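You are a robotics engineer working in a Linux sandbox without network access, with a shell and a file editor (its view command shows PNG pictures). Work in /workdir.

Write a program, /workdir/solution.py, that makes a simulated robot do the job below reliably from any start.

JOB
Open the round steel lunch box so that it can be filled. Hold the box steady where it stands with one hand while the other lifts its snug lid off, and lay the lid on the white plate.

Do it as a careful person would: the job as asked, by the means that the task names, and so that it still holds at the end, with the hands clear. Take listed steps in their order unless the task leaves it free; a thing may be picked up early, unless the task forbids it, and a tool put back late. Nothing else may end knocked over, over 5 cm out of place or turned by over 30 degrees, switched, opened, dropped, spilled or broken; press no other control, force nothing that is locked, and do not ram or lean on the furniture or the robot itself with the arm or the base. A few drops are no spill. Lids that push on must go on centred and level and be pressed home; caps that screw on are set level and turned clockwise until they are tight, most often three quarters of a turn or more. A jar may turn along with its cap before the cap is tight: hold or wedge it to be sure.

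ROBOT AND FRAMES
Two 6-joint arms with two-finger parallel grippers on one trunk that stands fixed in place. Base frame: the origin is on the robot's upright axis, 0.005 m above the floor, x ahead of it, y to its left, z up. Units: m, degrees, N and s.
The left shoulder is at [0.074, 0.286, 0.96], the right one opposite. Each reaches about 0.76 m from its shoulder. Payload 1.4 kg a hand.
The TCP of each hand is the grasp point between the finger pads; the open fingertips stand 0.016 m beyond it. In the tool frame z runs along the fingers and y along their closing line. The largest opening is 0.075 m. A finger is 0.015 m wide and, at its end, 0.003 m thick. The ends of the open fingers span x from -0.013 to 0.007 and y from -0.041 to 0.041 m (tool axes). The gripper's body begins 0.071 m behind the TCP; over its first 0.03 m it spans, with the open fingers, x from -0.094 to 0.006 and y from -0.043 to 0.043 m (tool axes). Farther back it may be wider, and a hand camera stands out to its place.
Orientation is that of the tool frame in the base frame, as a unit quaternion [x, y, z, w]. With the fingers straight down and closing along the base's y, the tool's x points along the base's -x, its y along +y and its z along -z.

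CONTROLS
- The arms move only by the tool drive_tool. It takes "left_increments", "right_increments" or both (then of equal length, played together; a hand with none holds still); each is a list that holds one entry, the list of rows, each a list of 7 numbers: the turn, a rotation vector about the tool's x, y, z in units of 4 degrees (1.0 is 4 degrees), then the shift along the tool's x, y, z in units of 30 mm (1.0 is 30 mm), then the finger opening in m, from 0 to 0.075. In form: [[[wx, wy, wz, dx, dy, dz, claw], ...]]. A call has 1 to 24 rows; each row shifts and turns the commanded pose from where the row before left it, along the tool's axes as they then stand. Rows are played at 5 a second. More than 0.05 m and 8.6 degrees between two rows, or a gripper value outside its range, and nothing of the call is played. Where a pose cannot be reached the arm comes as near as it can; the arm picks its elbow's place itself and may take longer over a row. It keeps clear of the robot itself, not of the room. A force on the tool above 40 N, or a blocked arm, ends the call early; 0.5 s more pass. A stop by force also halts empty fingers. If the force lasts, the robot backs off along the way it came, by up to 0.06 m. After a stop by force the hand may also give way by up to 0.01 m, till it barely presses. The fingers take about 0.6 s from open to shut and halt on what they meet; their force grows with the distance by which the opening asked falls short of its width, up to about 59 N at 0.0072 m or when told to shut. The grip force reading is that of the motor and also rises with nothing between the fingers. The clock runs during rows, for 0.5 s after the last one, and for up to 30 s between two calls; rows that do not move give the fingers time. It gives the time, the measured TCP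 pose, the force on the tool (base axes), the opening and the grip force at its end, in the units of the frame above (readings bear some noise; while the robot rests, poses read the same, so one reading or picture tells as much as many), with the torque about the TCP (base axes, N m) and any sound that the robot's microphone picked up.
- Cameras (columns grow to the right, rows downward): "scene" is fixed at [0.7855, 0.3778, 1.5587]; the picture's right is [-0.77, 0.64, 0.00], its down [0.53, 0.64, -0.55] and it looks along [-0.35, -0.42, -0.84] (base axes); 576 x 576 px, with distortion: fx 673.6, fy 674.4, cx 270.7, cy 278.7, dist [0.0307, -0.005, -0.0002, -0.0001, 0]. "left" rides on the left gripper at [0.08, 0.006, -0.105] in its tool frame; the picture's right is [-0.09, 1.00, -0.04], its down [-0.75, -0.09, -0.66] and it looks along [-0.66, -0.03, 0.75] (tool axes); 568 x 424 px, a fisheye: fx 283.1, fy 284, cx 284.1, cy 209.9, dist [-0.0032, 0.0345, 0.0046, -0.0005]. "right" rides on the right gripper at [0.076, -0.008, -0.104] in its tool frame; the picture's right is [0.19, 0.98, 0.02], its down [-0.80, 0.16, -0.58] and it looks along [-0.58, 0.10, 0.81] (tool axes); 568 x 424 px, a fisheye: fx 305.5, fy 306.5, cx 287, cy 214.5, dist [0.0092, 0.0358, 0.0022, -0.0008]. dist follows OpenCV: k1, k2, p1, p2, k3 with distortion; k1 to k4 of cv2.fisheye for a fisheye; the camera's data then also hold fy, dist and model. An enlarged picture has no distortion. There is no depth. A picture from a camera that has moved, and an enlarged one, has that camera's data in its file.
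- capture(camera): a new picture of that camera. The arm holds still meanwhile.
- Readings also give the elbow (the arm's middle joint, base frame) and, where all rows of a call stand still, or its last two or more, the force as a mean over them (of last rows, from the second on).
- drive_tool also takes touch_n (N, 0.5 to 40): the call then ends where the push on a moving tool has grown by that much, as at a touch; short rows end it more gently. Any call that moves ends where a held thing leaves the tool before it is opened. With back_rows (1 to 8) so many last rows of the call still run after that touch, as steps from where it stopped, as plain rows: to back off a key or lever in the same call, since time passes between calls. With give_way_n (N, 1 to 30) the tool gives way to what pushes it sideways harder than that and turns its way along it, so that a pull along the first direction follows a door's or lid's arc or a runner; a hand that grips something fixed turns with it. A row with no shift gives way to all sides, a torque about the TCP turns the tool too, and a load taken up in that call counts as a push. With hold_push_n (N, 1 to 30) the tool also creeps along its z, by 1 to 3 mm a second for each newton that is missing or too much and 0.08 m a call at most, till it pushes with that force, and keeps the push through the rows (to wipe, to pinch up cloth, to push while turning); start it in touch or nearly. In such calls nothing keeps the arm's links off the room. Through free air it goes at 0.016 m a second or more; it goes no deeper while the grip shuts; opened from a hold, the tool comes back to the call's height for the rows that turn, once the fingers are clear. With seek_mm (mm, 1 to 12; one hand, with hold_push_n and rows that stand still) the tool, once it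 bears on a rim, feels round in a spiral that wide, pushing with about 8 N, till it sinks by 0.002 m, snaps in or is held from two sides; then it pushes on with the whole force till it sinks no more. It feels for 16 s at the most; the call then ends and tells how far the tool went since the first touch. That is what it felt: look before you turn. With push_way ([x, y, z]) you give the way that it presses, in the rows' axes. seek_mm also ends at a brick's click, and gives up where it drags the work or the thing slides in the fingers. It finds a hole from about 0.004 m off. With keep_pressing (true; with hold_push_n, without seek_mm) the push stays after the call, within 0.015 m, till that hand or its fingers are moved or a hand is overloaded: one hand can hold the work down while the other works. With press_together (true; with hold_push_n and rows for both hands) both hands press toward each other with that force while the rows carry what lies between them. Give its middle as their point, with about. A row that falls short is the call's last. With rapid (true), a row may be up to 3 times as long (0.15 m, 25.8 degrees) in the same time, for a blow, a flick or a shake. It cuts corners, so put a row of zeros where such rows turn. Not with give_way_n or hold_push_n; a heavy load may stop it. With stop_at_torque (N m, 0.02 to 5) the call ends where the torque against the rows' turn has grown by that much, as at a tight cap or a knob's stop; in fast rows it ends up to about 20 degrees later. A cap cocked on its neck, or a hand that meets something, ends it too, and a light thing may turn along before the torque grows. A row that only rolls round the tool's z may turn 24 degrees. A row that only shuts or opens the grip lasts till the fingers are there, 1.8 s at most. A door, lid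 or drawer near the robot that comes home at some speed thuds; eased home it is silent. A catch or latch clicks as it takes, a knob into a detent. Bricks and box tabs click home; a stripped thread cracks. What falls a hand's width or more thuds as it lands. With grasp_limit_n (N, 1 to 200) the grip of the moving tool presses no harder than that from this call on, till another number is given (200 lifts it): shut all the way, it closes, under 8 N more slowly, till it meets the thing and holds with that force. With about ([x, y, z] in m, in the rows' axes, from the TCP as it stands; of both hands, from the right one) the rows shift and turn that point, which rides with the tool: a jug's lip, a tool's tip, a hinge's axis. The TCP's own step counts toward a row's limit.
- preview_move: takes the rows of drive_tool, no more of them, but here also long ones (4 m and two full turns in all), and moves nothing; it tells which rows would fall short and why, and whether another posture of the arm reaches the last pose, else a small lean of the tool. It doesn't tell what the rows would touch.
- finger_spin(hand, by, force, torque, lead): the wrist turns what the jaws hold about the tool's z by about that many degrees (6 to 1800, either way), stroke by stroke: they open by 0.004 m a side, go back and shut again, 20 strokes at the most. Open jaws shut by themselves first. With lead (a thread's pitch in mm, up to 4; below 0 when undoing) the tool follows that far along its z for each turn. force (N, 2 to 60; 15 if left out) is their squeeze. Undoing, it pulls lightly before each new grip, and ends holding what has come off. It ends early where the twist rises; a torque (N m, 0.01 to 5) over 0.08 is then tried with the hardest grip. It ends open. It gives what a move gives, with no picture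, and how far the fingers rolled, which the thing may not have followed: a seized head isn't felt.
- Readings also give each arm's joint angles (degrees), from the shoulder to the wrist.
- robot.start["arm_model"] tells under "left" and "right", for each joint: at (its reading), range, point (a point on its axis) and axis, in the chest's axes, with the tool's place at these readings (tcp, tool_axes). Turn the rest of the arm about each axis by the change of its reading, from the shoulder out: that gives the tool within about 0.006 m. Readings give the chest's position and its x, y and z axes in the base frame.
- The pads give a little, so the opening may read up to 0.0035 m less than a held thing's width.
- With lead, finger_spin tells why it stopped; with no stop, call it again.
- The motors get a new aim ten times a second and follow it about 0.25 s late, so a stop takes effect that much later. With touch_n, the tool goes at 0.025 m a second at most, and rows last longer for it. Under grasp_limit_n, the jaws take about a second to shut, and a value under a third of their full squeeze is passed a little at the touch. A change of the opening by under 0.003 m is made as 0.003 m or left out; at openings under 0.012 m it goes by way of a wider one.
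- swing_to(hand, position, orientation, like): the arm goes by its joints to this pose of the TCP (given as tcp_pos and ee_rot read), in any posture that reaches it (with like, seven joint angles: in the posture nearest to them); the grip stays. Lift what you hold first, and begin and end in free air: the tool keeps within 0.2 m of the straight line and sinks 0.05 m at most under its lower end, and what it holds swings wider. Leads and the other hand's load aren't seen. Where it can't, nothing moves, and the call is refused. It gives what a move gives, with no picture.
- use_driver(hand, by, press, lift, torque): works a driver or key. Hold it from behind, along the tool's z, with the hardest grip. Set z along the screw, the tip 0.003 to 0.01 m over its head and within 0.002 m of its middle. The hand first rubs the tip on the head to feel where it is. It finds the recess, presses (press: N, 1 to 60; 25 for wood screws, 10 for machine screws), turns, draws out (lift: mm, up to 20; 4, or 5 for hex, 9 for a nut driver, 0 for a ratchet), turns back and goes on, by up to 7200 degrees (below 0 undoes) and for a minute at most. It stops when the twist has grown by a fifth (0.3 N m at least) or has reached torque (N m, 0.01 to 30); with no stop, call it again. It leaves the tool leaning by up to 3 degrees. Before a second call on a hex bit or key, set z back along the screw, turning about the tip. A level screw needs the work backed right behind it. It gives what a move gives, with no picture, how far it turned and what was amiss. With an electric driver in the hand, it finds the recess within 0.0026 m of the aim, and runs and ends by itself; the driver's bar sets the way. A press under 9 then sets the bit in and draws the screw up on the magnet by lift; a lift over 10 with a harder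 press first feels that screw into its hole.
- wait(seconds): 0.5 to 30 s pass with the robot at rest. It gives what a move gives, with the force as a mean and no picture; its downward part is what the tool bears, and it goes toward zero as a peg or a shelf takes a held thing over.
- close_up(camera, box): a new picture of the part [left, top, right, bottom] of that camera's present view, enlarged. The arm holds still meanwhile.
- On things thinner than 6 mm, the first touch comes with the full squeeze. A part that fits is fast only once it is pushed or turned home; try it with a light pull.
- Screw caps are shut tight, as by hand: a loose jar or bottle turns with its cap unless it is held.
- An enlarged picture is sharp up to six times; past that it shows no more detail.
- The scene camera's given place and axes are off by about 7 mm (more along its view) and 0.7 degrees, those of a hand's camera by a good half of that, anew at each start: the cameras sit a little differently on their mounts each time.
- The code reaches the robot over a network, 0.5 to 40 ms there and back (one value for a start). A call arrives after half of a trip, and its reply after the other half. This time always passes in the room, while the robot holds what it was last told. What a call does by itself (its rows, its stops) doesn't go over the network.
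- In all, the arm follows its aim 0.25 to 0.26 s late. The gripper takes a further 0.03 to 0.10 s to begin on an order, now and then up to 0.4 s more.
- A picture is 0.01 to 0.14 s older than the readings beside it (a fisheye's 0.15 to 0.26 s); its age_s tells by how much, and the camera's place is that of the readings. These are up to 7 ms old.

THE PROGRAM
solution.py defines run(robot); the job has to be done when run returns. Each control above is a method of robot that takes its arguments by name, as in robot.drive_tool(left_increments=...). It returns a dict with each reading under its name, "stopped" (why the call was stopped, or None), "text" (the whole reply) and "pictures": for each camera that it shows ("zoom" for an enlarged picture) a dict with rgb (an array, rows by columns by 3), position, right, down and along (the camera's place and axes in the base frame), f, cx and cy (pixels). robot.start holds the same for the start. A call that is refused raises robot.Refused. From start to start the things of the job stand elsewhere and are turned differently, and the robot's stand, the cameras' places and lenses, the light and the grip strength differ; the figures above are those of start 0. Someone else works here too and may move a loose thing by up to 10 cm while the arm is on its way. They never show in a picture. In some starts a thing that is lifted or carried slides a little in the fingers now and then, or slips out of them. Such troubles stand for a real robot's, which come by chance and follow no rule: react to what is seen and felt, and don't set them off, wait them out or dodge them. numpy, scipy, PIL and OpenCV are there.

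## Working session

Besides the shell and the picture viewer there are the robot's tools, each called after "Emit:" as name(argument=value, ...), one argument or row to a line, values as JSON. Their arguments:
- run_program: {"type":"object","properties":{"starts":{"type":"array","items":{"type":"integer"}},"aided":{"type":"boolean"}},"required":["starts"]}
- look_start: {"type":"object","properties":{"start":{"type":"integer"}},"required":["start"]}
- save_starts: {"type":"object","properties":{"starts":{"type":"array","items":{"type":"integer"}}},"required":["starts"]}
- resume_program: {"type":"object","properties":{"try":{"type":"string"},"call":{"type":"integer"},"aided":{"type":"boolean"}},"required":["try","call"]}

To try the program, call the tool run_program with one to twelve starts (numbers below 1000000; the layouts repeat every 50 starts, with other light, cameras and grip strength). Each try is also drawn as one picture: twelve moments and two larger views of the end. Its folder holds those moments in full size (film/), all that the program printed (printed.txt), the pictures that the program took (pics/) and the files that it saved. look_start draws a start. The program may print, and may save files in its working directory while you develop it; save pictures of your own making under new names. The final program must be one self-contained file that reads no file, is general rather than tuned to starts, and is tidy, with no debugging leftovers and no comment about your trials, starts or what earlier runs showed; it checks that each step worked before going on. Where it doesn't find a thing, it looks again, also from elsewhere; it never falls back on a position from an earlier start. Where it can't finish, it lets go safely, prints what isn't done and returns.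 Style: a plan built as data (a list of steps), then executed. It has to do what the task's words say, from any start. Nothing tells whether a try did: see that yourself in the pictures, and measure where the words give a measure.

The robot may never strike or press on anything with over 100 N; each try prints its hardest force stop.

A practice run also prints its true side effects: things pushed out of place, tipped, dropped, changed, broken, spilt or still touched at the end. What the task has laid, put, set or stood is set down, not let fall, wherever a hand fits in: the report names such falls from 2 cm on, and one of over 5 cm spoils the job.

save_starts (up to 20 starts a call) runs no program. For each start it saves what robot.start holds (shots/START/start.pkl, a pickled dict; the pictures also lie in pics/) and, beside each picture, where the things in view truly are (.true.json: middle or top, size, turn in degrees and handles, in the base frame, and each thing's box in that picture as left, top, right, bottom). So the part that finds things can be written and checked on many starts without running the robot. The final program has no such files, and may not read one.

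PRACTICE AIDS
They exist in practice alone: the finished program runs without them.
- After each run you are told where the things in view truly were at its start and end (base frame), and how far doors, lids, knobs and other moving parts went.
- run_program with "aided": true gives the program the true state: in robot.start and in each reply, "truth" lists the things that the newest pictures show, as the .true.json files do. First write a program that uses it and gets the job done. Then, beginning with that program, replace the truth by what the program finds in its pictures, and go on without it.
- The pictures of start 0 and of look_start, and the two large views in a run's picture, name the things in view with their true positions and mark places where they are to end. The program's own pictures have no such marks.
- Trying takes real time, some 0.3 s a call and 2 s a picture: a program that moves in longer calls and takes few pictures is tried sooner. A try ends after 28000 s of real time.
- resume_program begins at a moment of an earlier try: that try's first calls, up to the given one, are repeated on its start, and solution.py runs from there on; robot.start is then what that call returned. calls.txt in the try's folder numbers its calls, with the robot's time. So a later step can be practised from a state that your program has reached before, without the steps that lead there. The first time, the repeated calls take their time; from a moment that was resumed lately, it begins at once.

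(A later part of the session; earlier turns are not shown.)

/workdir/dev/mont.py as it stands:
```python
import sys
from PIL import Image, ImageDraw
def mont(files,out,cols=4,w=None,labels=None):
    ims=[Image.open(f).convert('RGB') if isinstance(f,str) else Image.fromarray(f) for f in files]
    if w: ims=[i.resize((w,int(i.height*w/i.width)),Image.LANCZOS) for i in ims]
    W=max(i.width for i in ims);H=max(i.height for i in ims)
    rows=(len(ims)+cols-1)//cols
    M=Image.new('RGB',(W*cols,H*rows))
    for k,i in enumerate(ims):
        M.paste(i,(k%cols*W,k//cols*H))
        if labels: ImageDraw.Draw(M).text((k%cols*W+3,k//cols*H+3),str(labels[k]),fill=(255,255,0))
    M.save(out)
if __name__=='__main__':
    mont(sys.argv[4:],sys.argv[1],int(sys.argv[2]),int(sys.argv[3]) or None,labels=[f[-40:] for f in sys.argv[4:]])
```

```bash
cd /workdir && cat src/b_vision.py; cat dev/wrap.py | head -80
```

```text
# ------------------------------------------------------------------ pictures

def project(pic, points):
    """Pixels of base-frame points."""
    d = points - pic["position"]
    x, y, z = d @ pic["right"], d @ pic["down"], d @ pic["along"]
    k = pic.get("dist")
    if pic.get("model") == "fisheye":
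        r = np.hypot(x, y) + 1e-12
        t = np.arctan2(r, z)
        gain = t * np.polyval([*k[::-1], 1.0], np.minimum(t * t, 2.5)) / r
    else:
        gain = 1.0 / np.maximum(z, 1e-3)
        if k is not None:
            r2 = np.minimum((x * x + y * y) * gain ** 2, 1.0)
            gain = gain * (1 + k[0] * r2 + k[1] * r2 ** 2 + k[4] * r2 ** 3)
    return np.stack([pic["f"] * x * gain + pic["cx"],
                     pic.get("fy", pic["f"]) * y * gain + pic["cy"]], -1)


def in_view(pic, pixels):
    rows, columns = pic["rgb"].shape[:2]
    return ((pixels >= 1) & (pixels <= [columns - 2, rows - 2])).all(-1)


def frame_for(view, points):
    """The part of a view that, enlarged and without distortion, just holds the points."""
    axes = np.array([view["right"], view["down"], view["along"]])
    rays = unit(points - view["position"]) @ axes.T
    plane = rays[:, :2] / np.maximum(rays[:, 2:], 0.4)
    corners = np.array([(x, y, 1.0) for x, y in product(*np.sort(plane, 0)[[0, -1]].T)])
    size = np.array(view["rgb"].shape[1::-1])
    low, high = np.clip(np.sort(project(view, view["position"] + corners @ axes), 0)[1:3], 0, size)
    half = np.maximum((high - low) / 2, 40)
    middle = np.clip((low + high) / 2, half, size - half)
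    return [int(value) for value in (*(middle - half), *(middle + half))]


def cells(image, pixels):
    """Row and column indices of the nearest pixels."""
    return (np.clip(np.rint(pixels[..., 1]), 0, image.shape[0] - 1).astype(int),
            np.clip(np.rint(pixels[..., 0]), 0, image.shape[1] - 1).astype(int))


def values_at(pic, image, points):
    return image[cells(image, project(pic, points))]


def log_image(pic):
    return np.log(pic["rgb"].astype(np.float32) + 25.0).mean(-1)


def pixels_per_metre(pic, point):
    across = unit(np.cross(point - pic["position"], pic["down"])) * 0.001
    return np.linalg.norm(project(pic, point + across) - project(pic, point)) * 1000


def normals_of(curves):
    tangent = unit(np.gradient(curves, axis=-2))
    return np.stack([-tangent[..., 1], tangent[..., 0]], -1)


def arc(centre, radius, start, stop, count):
    angles = np.linspace(start, stop, count, axis=-1)
    return centre[..., None, :] + radius * heading(angles)


def drum(centre, radius, low=0.0, high=0.0):
    """Points round both ends of an upright cylinder."""
    return np.vstack([arc(centre + UP * height, radius, 0.0, 360.0, 37) for height in (low, high)])


def facing(eye, centre, radius):
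    """Bearing of the eye from an upright cylinder, and half the angle of the side that it sees."""
    return bearing(eye - centre), np.degrees(np.arccos(np.minimum(radius / apart(eye, centre), 0.95)))


def near_arc(eye, centre, radius, count):
    view, half = facing(eye, centre, radius)
    return arc(centre, radius, view - half + 9, view + half - 9, count)


def flanks(eye, centre, radius, low, high, count):
    view, half = facing(eye, centre, radius)
    heights = np.linspace(low, high, count)[:, None] * UP
    return [(centre + radius * heading(view + side * half))[..., None, :] + heights for side in (1, -1)]


def lid_outline(eye, centre, count, lower_edge="step"):
    """Curves of the lid as seen from eye, each as (points, weight, kind): lower edge, top, gleam and sides."""
    view, half = facing(eye, centre, LID_RADIUS)
    from_above = (eye - centre) @ UP > LID_EDGE
    middle, reach = np.where(from_above, view + 180, view), np.where(from_above, 168 - half, half - 10)
    return [(near_arc(eye, centre + UP * 0.001, LID_RADIUS, count), 0.7, lower_edge),
            (arc(centre + UP * LID_EDGE, LID_RADIUS - 0.0014, middle - reach, middle + reach, count), 1.2, "step"),
            (near_arc(eye, centre + UP * 0.0095, LID_RADIUS - 0.001, count), 0.7, "gleam"),
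            *[(side, 0.25, "step") for side in flanks(eye, centre, LID_RADIUS, 0.0015, 0.008, count)]]


def body_outline(eye, centre, count):
    """Curves of the box without its lid: the dark rim, the foot and the sides."""
    return [(near_arc(eye, centre + UP * 0.0004, BOX_RADIUS + 0.0006, count), 1.2, "seam"),
            (near_arc(eye, centre - UP * (BOX_HEIGHT - 0.001), BOX_RADIUS - 0.001, count), 0.5, "step"),
            *[(side, 0.7, "step") for side in flanks(eye, centre, BOX_RADIUS, 0.005 - BOX_HEIGHT, -0.006, count)]]


def box_outline(eye, centre, count):
    """Curves of the box with the lid lying level on it."""
    return lid_outline(eye, centre, count)[1:] + body_outline(eye, centre, count)


def loose_outline(eye, centre, count, dx, dy, lift, way):
    """Curves of the box with its lid shifted, and lifted at the edge that a hand heading that way meets."""
    axes = turn(heading(way + 90.0) * lift / (2 * LID_RADIUS))
    middle = centre + [dx, dy, lift / 2]
    lid = lid_outline((eye - middle) @ axes, np.zeros(3), count, "fall")
    return [(points @ axes.T + middle, *rest) for points, *rest in lid] + body_outline(eye, centre, count)


def plate_outline(eye, centre, count):
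    return [(arc(centre, PLATE_RADIUS, a, a + 120.0, count), 1.0, "fall") for a in (0.0, 120.0, 240.0)]


def finger_outline(eye, centre, count):
    """Curves of a hand's own open fingers in the tool frame, with centre at their tips."""
    curves = []
    for edge in map(np.array, FINGER_EDGES):
        z = np.linspace(edge[0, 2], edge[-1, 2], count)
        points = np.stack([np.interp(z, edge[:, 2], values) for values in edge.T], -1) + [0.0, WIDE_OPEN / 2, 0.0]
        curves += [(centre + points * [1, side, 1] - TIP, 1.0, "step") for side in (1, -1)]
    return curves


def edge_maps(pic, directions=12):
    """Strength of long edges at each pixel, for each direction of their normal."""
    grey = log_image(pic)
    y, x = np.mgrid[-9:10, -9:10]
    maps = []
    for a in np.arange(directions) * np.pi / directions:
        across, along = x * np.cos(a) + y * np.sin(a), y * np.cos(a) - x * np.sin(a)
        kernel = across * np.exp(-across ** 2 / 2.0 - along ** 2 / 32.0)
        response = np.abs(cv2.filter2D(grey, -1, 2 * kernel / np.abs(kernel).sum()))
        maps.append(cv2.dilate(response, np.ones((3, 3))))
    maps = np.array(maps)
    return np.clip((maps - np.roll(maps, directions // 2, 0)) / (maps + 0.12), 0, 1)


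def outline_scores(pic, outline, places):
    """How well an outline lies on the picture's edges at each of many places."""
    maps = edge_maps(pic)
    total = weights = 0.0
    for points, weight, kind in outline(pic["position"], places, 18):
        weight *= kind != "gleam"
        pixels = project(pic, points)
        which = np.rint(bearing(normals_of(pixels)) / 180 * len(maps)).astype(int) % len(maps)
        strength = maps[(which, *cells(maps[0], pixels))]
        total = total + weight * np.where(in_view(pic, pixels), strength, 0.1).mean(-1)
        weights += weight
    return total / weights


def grid(height, step):
    """Places all over the work area, at a height above the table."""
    x, y = np.meshgrid(*(np.arange(*limits, step) for limits in WORK_AREA))
    return np.stack([x.ravel(), y.ravel(), np.full(x.size, TABLE + height)], -1)


def disc(places, radius):
    """Points spread evenly over a level disc at each place."""
    i = np.arange(24)
    return places[..., None, :] + radius * np.sqrt((i + 0.5) / 24)[:, None] * heading(i * 137.5)


def roughness(pic):
    """Fine grain at each pixel: high on the stone top, low on steel and china."""
    grey = log_image(pic)
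    return cv2.blur(np.abs(cv2.GaussianBlur(grey, (0, 0), 1.0) - cv2.GaussianBlur(grey, (0, 0), 2.0)), (5, 5))


def whiteness(pic):
    least = cv2.GaussianBlur(pic["rgb"].min(-1).astype(np.float32), (0, 0), 1.5)
    return np.clip(least / np.percentile(least, 98.5), 0, 1)


def spot_plate(pic, places):
    """The best of the given places for the plate, and its score."""
    white = whiteness(pic)
    pixels = project(pic, disc(places, PLATE_RADIUS * 0.95))
    filled = (white[cells(white, pixels)] * in_view(pic, pixels)).mean(-1)
    scores = outline_scores(pic, plate_outline, places) * filled ** 2
    return places[scores.argmax()], scores.max()


def spot_lid(pic, places, outline=lid_outline, weights=1.0):
    """The best of the given places for the smooth lid, and its score."""
    grain = np.median(values_at(pic, roughness(pic), disc(places + UP * LID_EDGE, 0.045)), -1)
    scores = weights * outline_scores(pic, outline, places) / (1 + (grain / 0.02) ** 2)
    return places[scores.argmax()], scores.max()


def spot_box(pic, places):
    """The same for the covered box: a bright lid over a darker wall, with stone around it."""
    grey, top = cv2.blur(log_image(pic), (5, 5)), places + UP * LID_EDGE
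    around = np.percentile(values_at(pic, roughness(pic), arc(top, 0.085, 0.0, 345.0, 24)), 60, axis=-1)
    lid = values_at(pic, grey, disc(top, 0.05)).mean(-1)
    wall = np.percentile(values_at(pic, grey, disc(places - UP * 0.08, 0.05)), 20, axis=-1)
    return spot_lid(pic, places, box_outline, np.clip(0.5 + around / 0.02, 0, 1) * np.clip(0.5 + lid - wall, 0.5, 1))


def sample(image, pixels):
    """The image's values on a grid of pixel positions."""
    pixels = pixels.astype(np.float32)
    return cv2.remap(image, pixels[..., 0], pixels[..., 1], cv2.INTER_LINEAR, borderMode=cv2.BORDER_REPLICATE)


def dark_lines(grey, width, depth):
    dip = grey_closing(grey, (1, width)) - grey
    return dip ** 2 / (dip ** 2 + depth ** 2)


def edge_profiles(image, pixels, normals, kind, span):
    """Evidence for a curve at each offset across it, by stretches of it.

    A "step" is any edge, a "fall" is darker below or outside, a "seam" may be a dark line and a "gleam"
    is a bright one.
    """
    strip = sample(image, pixels[:, None] + normals[:, None] * np.arange(-span, span + 1)[:, None])
    grey = strip.reshape(STRETCHES, -1, strip.shape[1]).mean(1)
    if kind == "gleam":
        return dark_lines(-gaussian_filter1d(grey, 2.0, axis=1), 31, 0.3)
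    slope = gaussian_filter1d(grey, 1.0, axis=1, order=1)
    slope = np.maximum(-slope, 0.0) if kind == "fall" else np.abs(slope)
    peak = maximum_filter1d(slope, 7, axis=1)
    edges = (slope / (peak + 1e-6)) ** 3 * peak / (peak + 0.02)
    return np.maximum(dark_lines(grey, 11, 0.2), 0.8 * edges) if kind == "seam" else edges


@dataclass
class Sighting:
    """A thing as one camera has it; each hand goes by what its own camera sees."""
    centre: np.ndarray
    tilt: np.ndarray = field(default_factory=lambda: np.zeros(3))  # a level rotation vector
    shape: np.ndarray = field(default_factory=lambda: np.zeros(0))  # further numbers that its outline takes
    score: float = 0.0  # how well the outline matched, from 0 to 1

    def pose_with(self, offset, axes, point=TIP):
        """Tool pose that has a point of the tool at an offset from the centre."""
        lean = turn(self.tilt)
        return self.centre + lean @ (offset - axes @ point), lean @ axes

    def offset_of(self, point):
        return (point - self.centre) @ turn(self.tilt)


def fit_outline(pic, outline, guess, shift, lean=0.0, leeway=()):
    """Fit an outline to the picture, within about shift (m), lean (degrees) and leeway (shape) of a guess."""
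    image = log_image(pic)
    random = np.random.default_rng(0)
    first = np.array([*guess.centre, *guess.tilt[:2], *guess.shape])
    limits = np.array([*np.broadcast_to(shift, 3), *np.radians([lean, lean]), *leeway]) + 1e-9
    reach = (max(*limits[:3], *leeway) * 1.6 + limits[3] * 0.1) * pixels_per_metre(pic, guess.centre)

    def curves(pose):
        axes = turn([*pose[3:5], 0.0])
        parts = outline((pic["position"] - pose[:3]) @ axes, np.zeros(3), STRETCHES * 12, *pose[5:])
        return project(pic, np.array([part[0] for part in parts]) @ axes.T + pose[:3]), parts

    pose = first
    for share in (1.0, 0.4, 0.12):
        pixels, parts = curves(pose)
        normals = normals_of(pixels)
        span = int(reach * share) + 8
        evidence = np.concatenate([edge_profiles(image, p, n, part[2], span)
                                   for p, n, part in zip(pixels, normals, parts)])
        evidence[~in_view(pic, pixels).reshape(len(evidence), -1).all(1)] = 0.15
        weights = np.repeat([part[1] for part in parts], STRETCHES)
        slopes = np.array([((curves(pose + 1e-6 * e)[0] - pixels) * normals).sum(-1)
                           .reshape(len(evidence), -1).mean(1) / 1e-6 for e in np.eye(len(pose))])

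        def rate(steps, blur):
            table = gaussian_filter1d(maximum_filter1d(evidence, 2 * int(blur) + 1, axis=1), max(blur, 0.6), axis=1)
            at = np.clip(steps @ slopes + span, 0, 2 * span - 1e-6)
            low, rows = at.astype(int), np.arange(len(table))
            found = table[rows, low] * (1 + low - at) + table[rows, low + 1] * (at - low)
            return found @ weights / weights.sum() - 0.01 * (((pose + steps - first) / limits) ** 2).sum(1)

        steps = random.normal(size=(20000, len(pose))) * limits * share * 0.6
        blur = span / 12
        while True:
            scores = rate(steps, blur)
            best = steps[np.argsort(-scores)[:150]]
            if blur < 0.25:
                break
            stiffness = slopes @ slopes.T / len(evidence) / (0.5 * blur) ** 2 + np.diag((limits * share * 0.3) ** -2.0)
            spread = np.linalg.cholesky(np.linalg.inv(stiffness))
            steps = np.vstack([best, np.repeat(best, 30, 0) + random.normal(size=(4500, len(pose))) @ spread.T])
            blur *= 0.7
        pose = pose + best[0]
    return Sighting(pose[:3], np.array([*pose[3:5], 0.0]), pose[5:], scores.max())


def fit_shut_box(pic, guess, shift, lean):
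    """Fit the covered box. Its level edges look alike, so several heights are tried."""
    rough = fit_outline(pic, box_outline, Sighting(guess.centre, guess.tilt), shift, lean)
    more = np.ceil(shift / LID_EDGE)
    fits = [fit_outline(pic, box_outline, Sighting(rough.centre + turn(rough.tilt) @ UP * dz, rough.tilt), 0.006, 3.0)
            for dz in np.arange(-more, more + 1) * LID_EDGE]
    return max(fits, key=lambda fit: fit.score - 0.03 * ((fit.centre[2] - guess.centre[2]) / shift) ** 2)


def fit_loose_lid(pic, guess, way, lifts):
    """Fit the box and a lid that may be lifted at one edge; the shape is the lid's shift and that lift."""
    fits = [fit_outline(pic, partial(loose_outline, way=way), replace(guess, shape=np.array([0.0, 0.0, lift])),
                        (0.008, 0.008, 0.005), 3.0, (0.007, 0.007, 0.003)) for lift in lifts]
    return max(fits, key=lambda fit: fit.score)


def find_bottle(pics, last):
    """Foot of the red bottle; it stays where it last was unless the pictures show it elsewhere."""
    places = np.vstack([last, grid(0.0, 0.005)])
    heights = np.linspace(0.015, BOTTLE_HEIGHT - 0.01, 8)[:, None] * UP
    total = np.r_[0.25, np.zeros(len(places) - 1)]
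    for pic in pics:
        r, g, b = np.moveaxis(pic["rgb"].astype(float), -1, 0)
        red = cv2.GaussianBlur(((r > 1.9 * g + 10) & (r > 1.4 * b)).astype(np.float32), (0, 0), 1.5)
        away = unit(flat(places - pic["position"]))[:, None] * BOTTLE_RADIUS
        across = np.cross(away, UP)
        foot = places[:, None]

        def share(*points):
            pixels = project(pic, np.concatenate(points, 1))
            return (red[cells(red, pixels)] * in_view(pic, pixels)).mean(1)

        total += (share(*[foot + heights + s * across for s in (-0.75, 0, 0.75)], foot - 0.7 * away)
                  - share(*[foot + heights + s * across for s in (-1.3, 1.3)])
                  - 0.5 * share(foot - 1.4 * away, foot + away + UP * (BOTTLE_HEIGHT + 0.015)))
    return places[total.argmax()] if total.max() > 0.55 else last




# ===== development wrapper =====
import pickle as _pk, inspect as _ins, traceback as _tb
np.set_printoptions(precision=3,suppress=True,linewidth=160)
_f=lambda v,k=1000:','.join(f'{x*k:.0f}' for x in v)
class _Spy:
    def __init__(s,r):
        s._r=r;s.start=r.start;s.Refused=r.Refused;s.log=[];s.truth={};s.last=r.start;s.out=open('trace.txt','w');s.n=0;s._note(r.start)
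    def _note(s,r):
        for t in r.get('truth') or []: s.truth[t['name']]=t
    def things(s):
        return ' '.join(f"{n.split()[-1]} {_f(t['centre'])} y{t['yaw']:.0f} t{t['tilt']}" for n,t in s.truth.items() if 'lunch' in n)
    def __getattr__(s,name):
        def call(**kw):
            r=getattr(s._r,name)(**kw);s.n+=1
            if name=='preview_move':
                if 'short' in r['text']: open('texts.txt','a').write(f'#{s.n} '+r['text']+'\n')
                return r
            s._note(r)
            tag='/'.join([f.function for f in _ins.stack(0)[1:8] if f.function not in('play','glide','reach','picture','follow','outlooks','find_bottle','close_up','picture_of_box','_pl','run','_run','<module>','call','carry_out','_run_code','_run_module_as_main','<lambda>','<listcomp>')][:2][::-1])
            if name in('capture','close_up'):
                pic=list(r['pictures'].values())[0];pic['_i']=len(s.log)
                s.log.append(dict(tag=tag,cam=kw['camera'],pic=pic,truth=dict(s.truth),fits=[],read={k:v for k,v in s.last.items() if k not in('pictures','text','truth','arm_model')}))
                print(s.n,tag,'PIC',len(s.log)-1,kw['camera'],s.things(),file=s.out,flush=True)
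            elif 'clock' in r:
                s.last=r;open('texts.txt','a').write(''.join(f'#{s.n} {l}\n' for l in r['text'].split('\n') if not l.startswith(('left_','right_','clock','chest','truth','left joints','right joints'))))
                print(s.n,tag,f"t{r['clock']:.0f}",' | '.join(f"{h[0].upper()} {_f(r[h+'_tcp_pos'])} F {_f(r[h+'_contact_force'],1)} w{r[h+'_grip_width']*1000:.1f} g{r[h+'_grip_force']:.0f}" for h in('left','right')),r['stopped'] or '',file=s.out,flush=True)
                if r['stopped']: print('  [stop]',s.n,tag,r['stopped'][:90])
            return r
        return call
_depth=[0]
def _wrapfit(name):
    f=globals()[name]
    def g(pic,*a,**k):
        _depth[0]+=1
        try: r=f(pic,*a,**k)
        finally: _depth[0]-=1
        if '_i' in pic and not _depth[0]:
            o,kw,guess={'fit_shut_box':lambda:('box_outline',{},a[0]),'fit_loose_lid':lambda:('loose_outline',{'way':a[1]},a[0]),'fit_outline':lambda:(getattr(a[0],'func',a[0]).__name__,getattr(a[0],'keywords',{}),a[1])}[name]()
            if o!='finger_outline': _spy.log[pic['_i']]['fits'].append((o,kw,vars(guess),vars(r)))
            print('     fit',o[:-8],_f(r.centre),'moved',_f(r.centre-guess.centre),'tilt',np.degrees(r.tilt[:2]).round(1),'shape',_f(r.shape),'score %.2f'%r.score,file=_spy.out,flush=True)
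        return r
    globals()[name]=g
for _n in('fit_outline','fit_shut_box','fit_loose_lid'): _wrapfit(_n)
_play=Rig.play;_J=[]
def _pl(self,aims=None,claws=None,*a,**k):
    q0={arm:arm.joints.copy() for arm in (aims or {})}
    r=_play(self,aims,claws,*a,**k)
    for arm in q0: _J.append((_spy.n,arm.name,q0[arm],np.array(aims[arm]),arm.joints.copy(),r))
    return r
Rig.play=_pl
def dbg(*a):
    if isinstance(a[0],Job):
        j=a[0]
        if len(a)==1: a=('stance',*map(int,vars(j.stance).values()),'bottle',_f(j.bottle))
        else:
            arm=a[1];o=j.seen[arm].offset_of(arm.place_of(lower_tip(arm.width) if arm is j.lifter else OTHER_TIP))
            a=('s%.2f r%.0f z%.1f a%.0f'%(j.seen[arm].score,np.hypot(*o[:2])*1000,o[2]*1000,bearing(-o))+(' p%.1f'%j.fingertip()[2] if arm is j.lifter else ''),)
    print('     ',*a,file=_spy.out,flush=True)
_run=run
def run(robot):
    global _spy
    _spy=_Spy(robot)
    try: _run(_spy)
    except Setback as e: print("FAILURE",e)
    except Exception: print(_tb.format_exc()[-700:])
    _pk.dump(_spy.log,open('log.pkl','wb'));_pk.dump(_J,open('j.pkl','wb'))
```

```bash
cd /workdir && ls runs | tail -14; cat dev/s.sh dev/tn.sh dev/tl.sh; bash dev/s.sh 42s7018; bash dev/tl.sh 42s7018 1 400 | head -70
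```

```text
041_start206
041_start210
042_start1002
042_start10023
042_start11024
042_start12025
042_start2009
042_start3012
042_start4013
042_start5014
042_start6017
042_start7018
042_start8019
042_start9020
#!/bin/bash
python3 /workdir/dev/sm.py "$@" | sed -E 's/lift [-0-9]+,[-0-9]+,/l/g; s/ 0\.[0-9]+ z/ z/g; s/\([-0-9,]+\)//g; s/0\.([0-9][0-9])/.\1/g'
#!/bin/bash
# tn.sh RUNsSTART from to : trace lines
d=/workdir/runs/$(printf %03d ${1%s*})_start${1#*s}
awk -v a=$2 -v b=$3 '/^[0-9]/{on=($1>=a && $1<=b)} on' $d/trace.txt | grep -v "fit box" | sed -E 's/ left / /; s/moved [^ ]+ tilt [^s]*shape//; s/ y-?[0-9]+ t([0-9]+)/ t\1/g; s/^([0-9]+) [a-z_]+\/([a-z_]+)/\1 \2/; s/score //; s/ t[0-9]+ L/ L/' | ( [ "$4" = R ] && cat || sed -E 's/\| R [^s]*//' ) | tr '\n' '~' | sed -E 's/ *~ +/ | /g' | tr '~' '\n' | cut -c1-200
#!/bin/bash
# looks only: tl.sh RUNsSTART from to
d=/workdir/runs/$(printf %03d ${1%s*})_start${1#*s}
python3 - $d $2 $3 <<'P'
import sys,re
o=[];n=0
for l in open(sys.argv[1]+'/trace.txt'):
    w=l.split()
    if l[0].isdigit():
        n=int(w[0]);cur=l
    elif w[0]=='fit' and w[1]!='finger' and int(sys.argv[2])<=n<=int(sys.argv[3]):
        c=cur.split();m=re.search(r'box (\S+),\d+ .*lid (\S+)',cur)
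        print(n,c[1].split('/')[0],c[3],c[4][0],'mv',w[4],w[-1],*(m.groups() if m else ()))
P
7018: -82/-68/0/84 H-8.8 N11/13 K17/12 H-8.9 N23/27 K20/9 N23/27 l-0 z-14.0 N22/27 l-0 z-15.6 N22/27 l-0 z-15.7 -82/-68/0/84 -80/-66/0/82 -80/-66/0/82 -80/-66/0/82 -80/-66/0/82 -80/-66/0/82 H-12.8 N12/13 K16/18 H-12.7 N28/32 K17/17 N27/32 l-1 z-18.0 N25/30 l-0 z-21.8 N28/32 l0 z-21.3 -82/-68/0/80 min .35
12 hover 7 l mv 8,-1,6 0.46
18 stand_off 11 r mv -3,-1,14 0.59
19 stand_off 12 l mv 3,1,-4 0.46
22 cradle 13 r mv 1,1,-1 0.47
27 home_in 14 r mv 1,-1,1 0.42
32 home_in 15 l mv 5,2,-2 0.54
35 home_in 16 l mv 2,1,2 0.55
38 home_in 17 l mv -2,0,-3 0.53
43 bears_well 18 l mv -2,-6,1 0.56
56 bears_well 19 l mv -2,-5,1 0.53
61 pry 20 l mv -0,-4,5 0.41
66 pry 21 l mv -0,-3,3 0.49
71 pry 22 l mv 0,-1,1 0.54
95 hover 30 l mv 7,-0,5 0.47
101 stand_off 34 r mv -3,-0,12 0.54
102 stand_off 35 l mv 3,1,-4 0.41
105 cradle 36 r mv 3,1,2 0.44
110 home_in 37 r mv -1,10,4 0.35
115 home_in 38 r mv 2,6,1 0.35
133 hover 46 l mv 8,2,9 0.41
139 stand_off 50 r mv -2,-2,12 0.50
140 stand_off 51 l mv 2,-0,-3 0.33
158 hover 59 l mv 8,2,9 0.38
164 stand_off 63 r mv -3,-2,12 0.54
165 stand_off 64 l mv 3,-3,-6 0.35
183 hover 72 l mv 8,1,9 0.40
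189 stand_off 76 r mv -1,7,18 0.54
190 stand_off 77 l mv 2,-3,-6 0.38
193 cradle 78 r mv -1,0,-2 0.36
198 home_in 79 r mv 4,7,2 0.34
216 hover 87 l mv 9,-0,5 0.45
222 stand_off 91 r mv -4,-0,11 0.53
223 stand_off 92 l mv 3,0,-4 0.42
226 cradle 93 r mv 0,1,0 0.41
231 home_in 94 r mv 1,-0,1 0.34
249 hover 102 l mv 8,1,5 0.44
255 stand_off 106 r mv -3,-1,12 0.53
256 stand_off 107 l mv 3,0,-5 0.43
259 cradle 108 r mv 0,1,-2 0.39
262 home_in 109 r mv 1,0,1 0.37
265 home_in 110 l mv 4,-1,-3 0.44
268 home_in 111 l mv 0,0,1 0.43
273 bears_well 112 l mv -2,-4,-0 0.47
289 bears_well 113 l mv -3,-5,0 0.47
294 pry 114 l mv 2,-2,3 0.46
299 pry 115 l mv 4,-2,9 0.42
305 pry 116 l mv 0,-2,-3 0.46
329 hover 124 l mv 7,-0,5 0.44
335 stand_off 128 r mv -4,-1,11 0.49
336 stand_off 129 l mv 3,0,-4 0.42
339 cradle 130 r mv 0,1,-2 0.41
342 home_in 131 r mv 2,0,3 0.35
```

```bash
cd /workdir && cat runs/042_start7018/printed.txt | cut -c1-200 | tail -25; grep -n -i "pop\|snap\|heard\|sound" runs/042_start7018/texts.txt | head; python3 dev/vf.py 4 400 42s7018:17,19,20,21,22,35,36,37,38,113,114,116
```

```text
Could not pry the lid loose: the lid has not come up
Could not take the box between the right fingertips: the right camera does not show the box where it was
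Could not lower the hands on both sides of the box: the left camera does not show the box where it was
Could not lower the hands on both sides of the box: the left camera does not show the box where it was
Could not take the box between the right fingertips: the right camera does not show the box where it was
Could not take the box between the right fingertips: the right camera does not show the box where it was
Could not pry the lid loose: the lid has not come up
Could not take the box between the right fingertips: the right camera does not show the box where it was
Not done: the lid has not been seen lying on the plate. It was last taken to be fast on the box.
```

View /workdir/dev/m1.png

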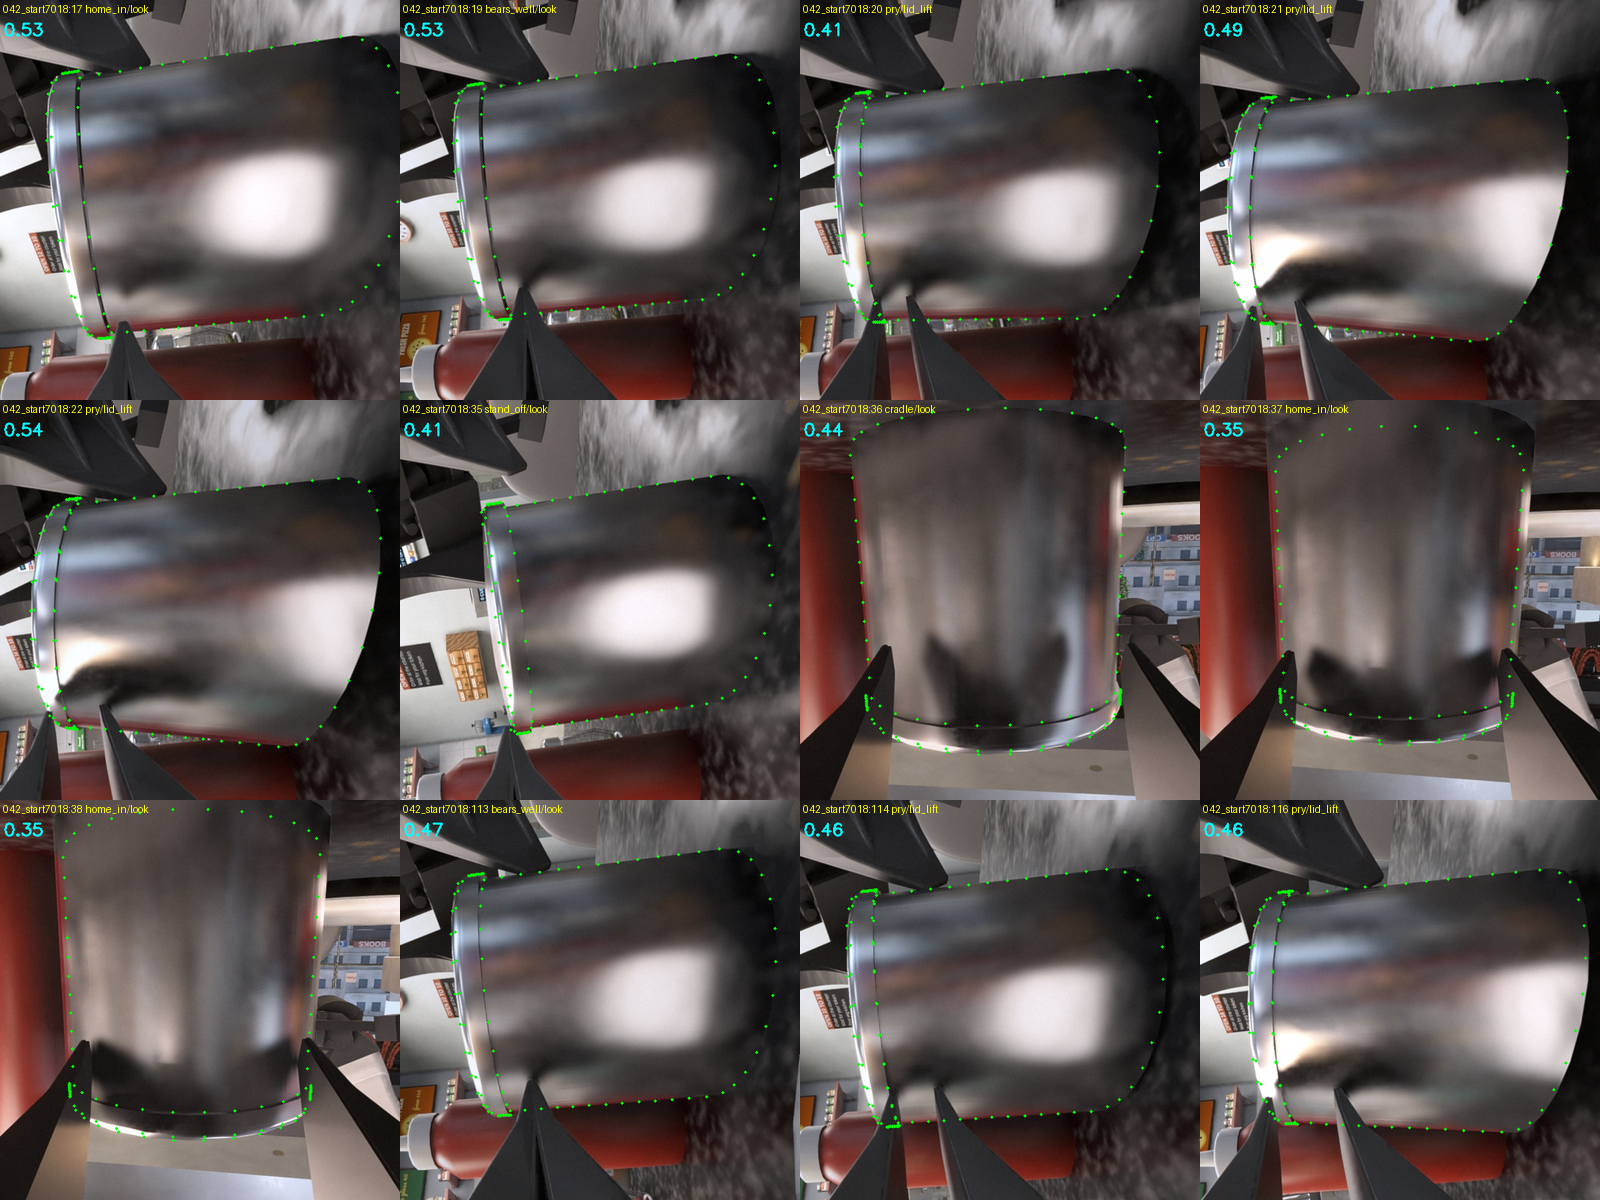

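```bash
cd /workdir && ls runs/042_start7018 runs/042_start7018/film; cat runs/042_start7018/texts.txt | cut -c1-160 | sort -k2 | uniq -c -f1 | sort -rn | head; bash dev/tn.sh 42s7018 40 76 R
```

```text
runs/042_start7018:
calls.txt
film
film.png
j.pkl
log.pkl
pics
printed.txt
solution.py
texts.txt
trace.txt

runs/042_start7018/film:
00_0s.png
01_18s.png
02_52s.png
03_81s.png
04_104s.png
05_129s.png
06_154s.png
07_177s.png
08_207s.png
09_257s.png
10_265s.png
11_292s.png
      1 #295 left hand would fall short: row 2 (row 2: the arm would meet the other arm; short by 0.011 m and 1.0 degrees; no clear posture reaches the last pose from h
40 press L 613,143,836 F -6,1,4 w0.0 g38 | R 603,16,842 F -3,-3,-1 w75.0 g0 
42 press L 612,140,836 F -6,10,3 w0.0 g38 | R 600,20,843 F 6,-10,-0 w75.0 g0 
43 look PIC 18 | s0.56 r55 z-8.8 a-85 p-3.4 | N 11/13 | askew 17/12
53 press L 610,136,836 F -11,21,4 w0.0 g37 | R 598,24,845 F 3,-23,1 w75.1 g1 
55 hold L 613,136,837 F -3,23,0 w0.0 g37 | R 599,24,844 F 5,-22,-1 w72.4 g8 
56 look PIC 19 | s0.53 r55 z-8.9 a-88 p-3.5 | N 23/27 | askew 20/9
60 press L 613,133,848 F 10,24,-6 w11.2 g0 | R 599,23,840 F -0,-23,-0 w72.5 g8 | N 23/27
61 lid_lift PIC 20 | fit loose 617,61,851  0,-1,-0 0.41 | s0.41 r55 z-14.0 a-89 p-8.8
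65 press L 614,131,859 F -3,20,1 w16.9 g0 | R 599,22,839 F 0,-23,0 w72.3 g7 | N 22/27
66 lid_lift PIC 21 | fit loose 616,58,854  1,-2,-0 0.49 | s0.49 r54 z-15.6 a-90 p-16.9
70 press L 614,131,862 F -4,21,4 w20.7 g0 | R 599,22,839 F 4,-23,0 w72.3 g7 | N 22/27
71 lid_lift PIC 22 | fit loose 617,57,855  1,-1,-0 0.54 | s0.54 r55 z-15.7 a-90 p-17.5
73 relax L 614,131,862 F -2,21,3 w20.7 g0 | R 599,22,838 F 4,-22,0 w75.0 g0 
75 press L 612,146,844 F 3,1,-2 w20.8 g0 | R 602,13,837 F -3,-2,0 w75.0 g0 
```

```bash
cd /workdir && grep -i -H "pop\|snap" runs/042_*/texts.txt | cut -c1-140; cat dev/vf.py; python3 dev/vf.py 2 800 42s7018:19,20,21,35
```

```text
runs/042_start1002/texts.txt:#50 heard: pop
runs/042_start10023/texts.txt:#66 heard: pop
runs/042_start11024/texts.txt:#60 heard: pop
runs/042_start12025/texts.txt:#55 heard: pop
runs/042_start2009/texts.txt:#51 heard: pop
runs/042_start3012/texts.txt:#58 heard: pop
runs/042_start4013/texts.txt:#53 heard: pop
runs/042_start5014/texts.txt:#55 heard: pop
runs/042_start6017/texts.txt:#60 heard: pop
runs/042_start8019/texts.txt:#75 heard: pop
runs/042_start9020/texts.txt:#64 heard: pop
import sys,pickle,glob,os
sys.path.insert(0,os.path.dirname(__file__))
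from mont import mont
import sol
from sol import *
def draw(e,fits=None):
    pic=e['pic'];im=pic['rgb'].copy()
    for name,kw,g,r in (e['fits'] if fits is None else fits)[-2:]:
        c,t,s=r['centre'],r['tilt'],r['score']
        A=turn(t)
        for P,_,_ in getattr(sol,name)((pic['position']-c)@A,np.zeros(3),12,*r['shape'],**kw):
            for u in project(pic,P@A.T+c):
                if np.abs(u).max()<3000: cv2.circle(im,(int(round(u[0])),int(round(u[1]))),2,(0,255,0),-1)
        cv2.putText(im,'%.2f'%s,(5,50),0,0.8,(0,255,255),2)
    return im
def runs(r):
    n,_,st=r.partition('s')
    return sorted(glob.glob(f'/workdir/runs/{int(n):03d}_start{st or "*"}'),key=lambda d:int(d.split('start')[-1]))
def load(d): return pickle.load(open(d+'/log.pkl','rb'))
if __name__=='__main__':
    # vf.py cols width 14s7:1,2 14:tag
    ims=[];lab=[]
    for a in sys.argv[3:]:
        rs,idx=a.split(':')
        for d in runs(rs):
            L=load(d)
            I=[]
            for k in (idx.split(',') if idx else map(str,range(len(L)))):
                if k.lstrip('-').isdigit(): I.append(int(k))
                else:
                    t,_,n=k.partition('#'); m=[i for i,e in enumerate(L) if t in e['tag']]
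                    I+= m if not n else m[int(n):][:1]
            for i in I:
                if i<len(L): ims.append(draw(L[i]));lab.append(f"{d.split('/')[-1]}:{i} {L[i]['tag']}")
    mont(ims,'/workdir/dev/m1.png',int(sys.argv[1]),int(sys.argv[2]),labels=lab)
```

View /workdir/dev/m1.png

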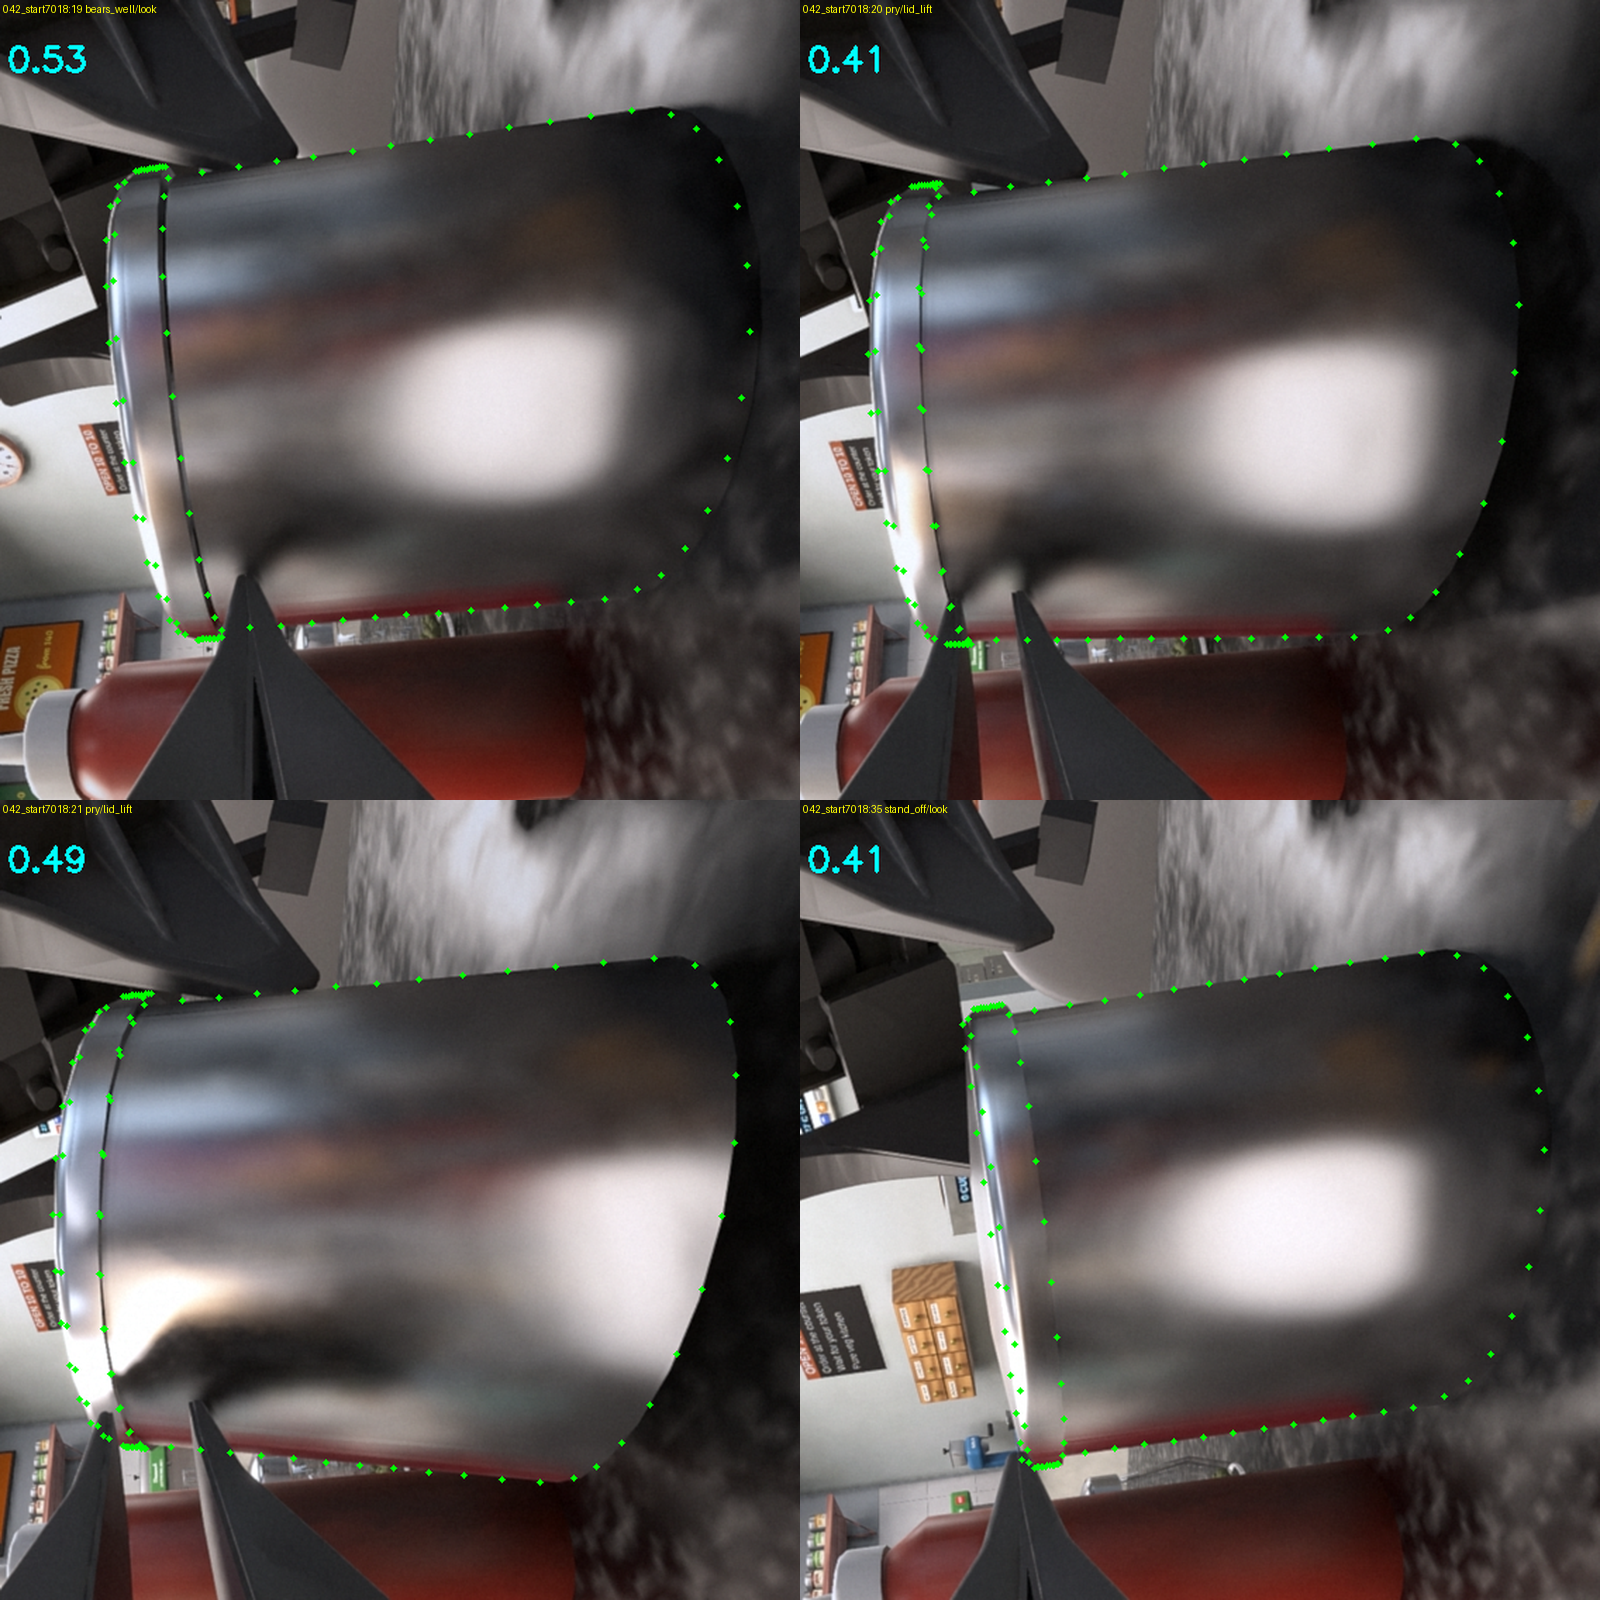

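Emit:
run_program(
  starts=[7018,10023],
  aided=true,
)

```text
start 7018: the program ran to its end; ended at 95 s after 125 calls; force stops 0; side effects: none; picture: runs/043_start7018/film.png
truly, at the start (base frame, m): steel lunch box middle [0.613, 0.069, 0.803], turned -3.0 degrees; snack plate middle [0.499, 0.242, 0.762], turned 2.0 degrees; lunch box lid middle [0.613, 0.069, 0.861], turned -3.0 degrees; nozzle cap middle [0.713, 0.116, 0.94], turned -52.0 degrees
truly, at the end (base frame, m): steel lunch box middle [0.613, 0.069, 0.803], turned -3.0 degrees; snack plate middle [0.498, 0.242, 0.762], turned 2.0 degrees; lunch box lid middle [0.492, 0.237, 0.764], turned 22.0 degrees; nozzle cap middle [0.713, 0.116, 0.94], turned -52.0 degrees
Done: the box is open and its lid lies on the plate.

start 10023: the program ran to its end; ended at 187 s after 232 calls; force stops 0; side effects: none; picture: runs/043_start10023/film.png
truly, at the start (base frame, m): steel lunch box middle [0.653, -0.073, 0.79], turned 19.0 degrees; snack plate middle [0.581, 0.138, 0.749], turned -6.0 degrees; lunch box lid middle [0.653, -0.073, 0.848], turned 19.0 degrees
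truly, at the end (base frame, m): steel lunch box middle [0.66, -0.07, 0.79], turned 23.0 degrees; snack plate middle [0.581, 0.138, 0.749], turned -6.0 degrees; lunch box lid middle [0.586, 0.136, 0.751], turned 60.0 degrees
Could not get a finger under the lid: the fingertip has not lifted the lid's edge
Done: the box is open and its lid lies on the plate.
```

```bash
cd /workdir && sed -n 30,50p runs/042_start7018/calls.txt | cut -c1-150; wc -l runs/042_start7018/calls.txt; bash dev/tn.sh 42s7018 270 310 R; bash dev/tn.sh 43s7018 40 70 R
```

```text
30 24.9 s preview_move
31 26.0 s drive_tool
32 26.0 s close_up
33 27.2 s preview_move
34 28.3 s drive_tool
35 28.4 s close_up
36 29.5 s preview_move
37 30.6 s drive_tool
38 30.6 s close_up
39 31.7 s preview_move
40 33.5 s drive_tool
41 33.6 s preview_move
42 35.3 s drive_tool
43 35.3 s close_up
44 37.0 s preview_move
45 37.0 s preview_move
46 37.0 s preview_move
47 37.1 s preview_move
48 37.1 s preview_move
49 37.1 s preview_move
50 37.2 s preview_move
348 runs/042_start7018/calls.txt
270 press L 614,159,831 F -1,3,-0 w0.0 g39 | R 607,32,841 F -2,-2,-1 w75.0 g0 
272 press L 613,156,832 F -2,13,-1 w0.0 g39 | R 605,36,844 F 5,-10,-0 w75.0 g0 
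273 look PIC 112 | s0.47 r57 z-12.8 a-81 p-4.0 | N 12/13 | askew 16/18
286 press L 610,150,832 F -10,28,3 w0.0 g39 | R 601,44,845 F 10,-27,1 w75.1 g0 
288 hold L 611,150,832 F -6,28,1 w0.0 g38 | R 601,44,844 F 4,-28,-1 w73.8 g10 
289 look PIC 113 | s0.47 r56 z-12.7 a-82 p-3.7 | N 28/32 | askew 17/17
293 press L 611,147,838 F 2,27,-7 w15.2 g0 | R 602,42,843 F -3,-29,1 w73.8 g10 | N 27/32
294 lid_lift PIC 114 | fit loose 624,76,847  1,-1,-1 0.46 | s0.46 r55 z-18.0 a-80 p-3.6
298 press L 613,146,850 F 5,27,-7 w20.1 g0 | R 605,41,841 F 3,-25,1 w73.7 g9 | N 25/30
299 lid_lift PIC 115 | fit loose 628,75,857  1,-1,-0 0.42 | s0.42 r55 z-21.8 a-79 p-8.2
304 press L 614,146,855 F -12,25,3 w25.1 g0 | R 605,42,841 F 2,-29,0 w73.8 g10 | N 28/32
305 lid_lift PIC 116 | fit loose 628,73,854  2,-3,0 0.46 | s0.46 r54 z-21.3 a-79 p-13.5
307 relax L 614,146,855 F -8,26,2 w25.0 g0 | R 605,42,841 F 8,-26,-0 w73.7 g10 
309 press L 614,157,846 F -1,-0,0 w25.1 g0 | R 610,28,841 F -4,-1,2 w75.0 g0 
41 press L 611,143,834 F 2,3,-0 w0.0 g37 | R 602,15,844 F 4,-1,-0 w75.0 g0 
43 press L 610,139,835 F -1,11,-1 w0.0 g38 | R 600,19,844 F 6,-11,0 w75.0 g0 
44 look PIC 17 box 613,69,803 t0 lid 613,69,861 t0 | s0.56 r55 z-10.0 a-84 p-3.7 | N 11/13 | askew 17/13
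54 press L 608,134,835 F 1,24,-2 w0.0 g38 | R 597,24,846 F -1,-24,0 w75.1 g0 
56 hold L 609,135,835 F -2,22,-1 w0.0 g38 | R 598,24,846 F 0,-24,1 w72.5 g9 
57 look PIC 18 box 613,68,803 t0 lid 613,68,861 t0 | s0.54 r56 z-10.2 a-85 p-4.2 | N 23/27 | askew 18/11
61 press L 610,135,835 F 3,24,-4 w0.0 g38 | R 599,23,845 F 7,-22,0 w72.5 g8 
62 look PIC 19 box 614,68,803 t0 lid 614,68,861 t0 | s0.56 r56 z-9.9 a-86 p-3.1 | N 23/27 | askew 19/10
66 press L 611,135,842 F 2,23,-4 w13.5 g0 | R 599,23,844 F 2,-22,1 w72.4 g8 | N 22/27
67 lid_lift PIC 20 box 615,67,803 t0 lid 615,67,864 t3 | fit loose 617,62,846  -2,-2,6 0.48 | s0.48 r56 z-10.3 a-87 p-2.3
69 relax L 611,135,842 F 3,23,-4 w13.5 g0 | R 599,23,844 F 2,-23,1 w72.4 g8 
```

```bash
cd /workdir && cat > solution.py <<'E'
def run(robot):
    r = robot.capture(camera="left")
    for t in r.get("truth") or []:
        if 'lunch' in t['name']: print({k:v for k,v in t.items() if k not in ('box',)})
E
```

```text
(no output)
```

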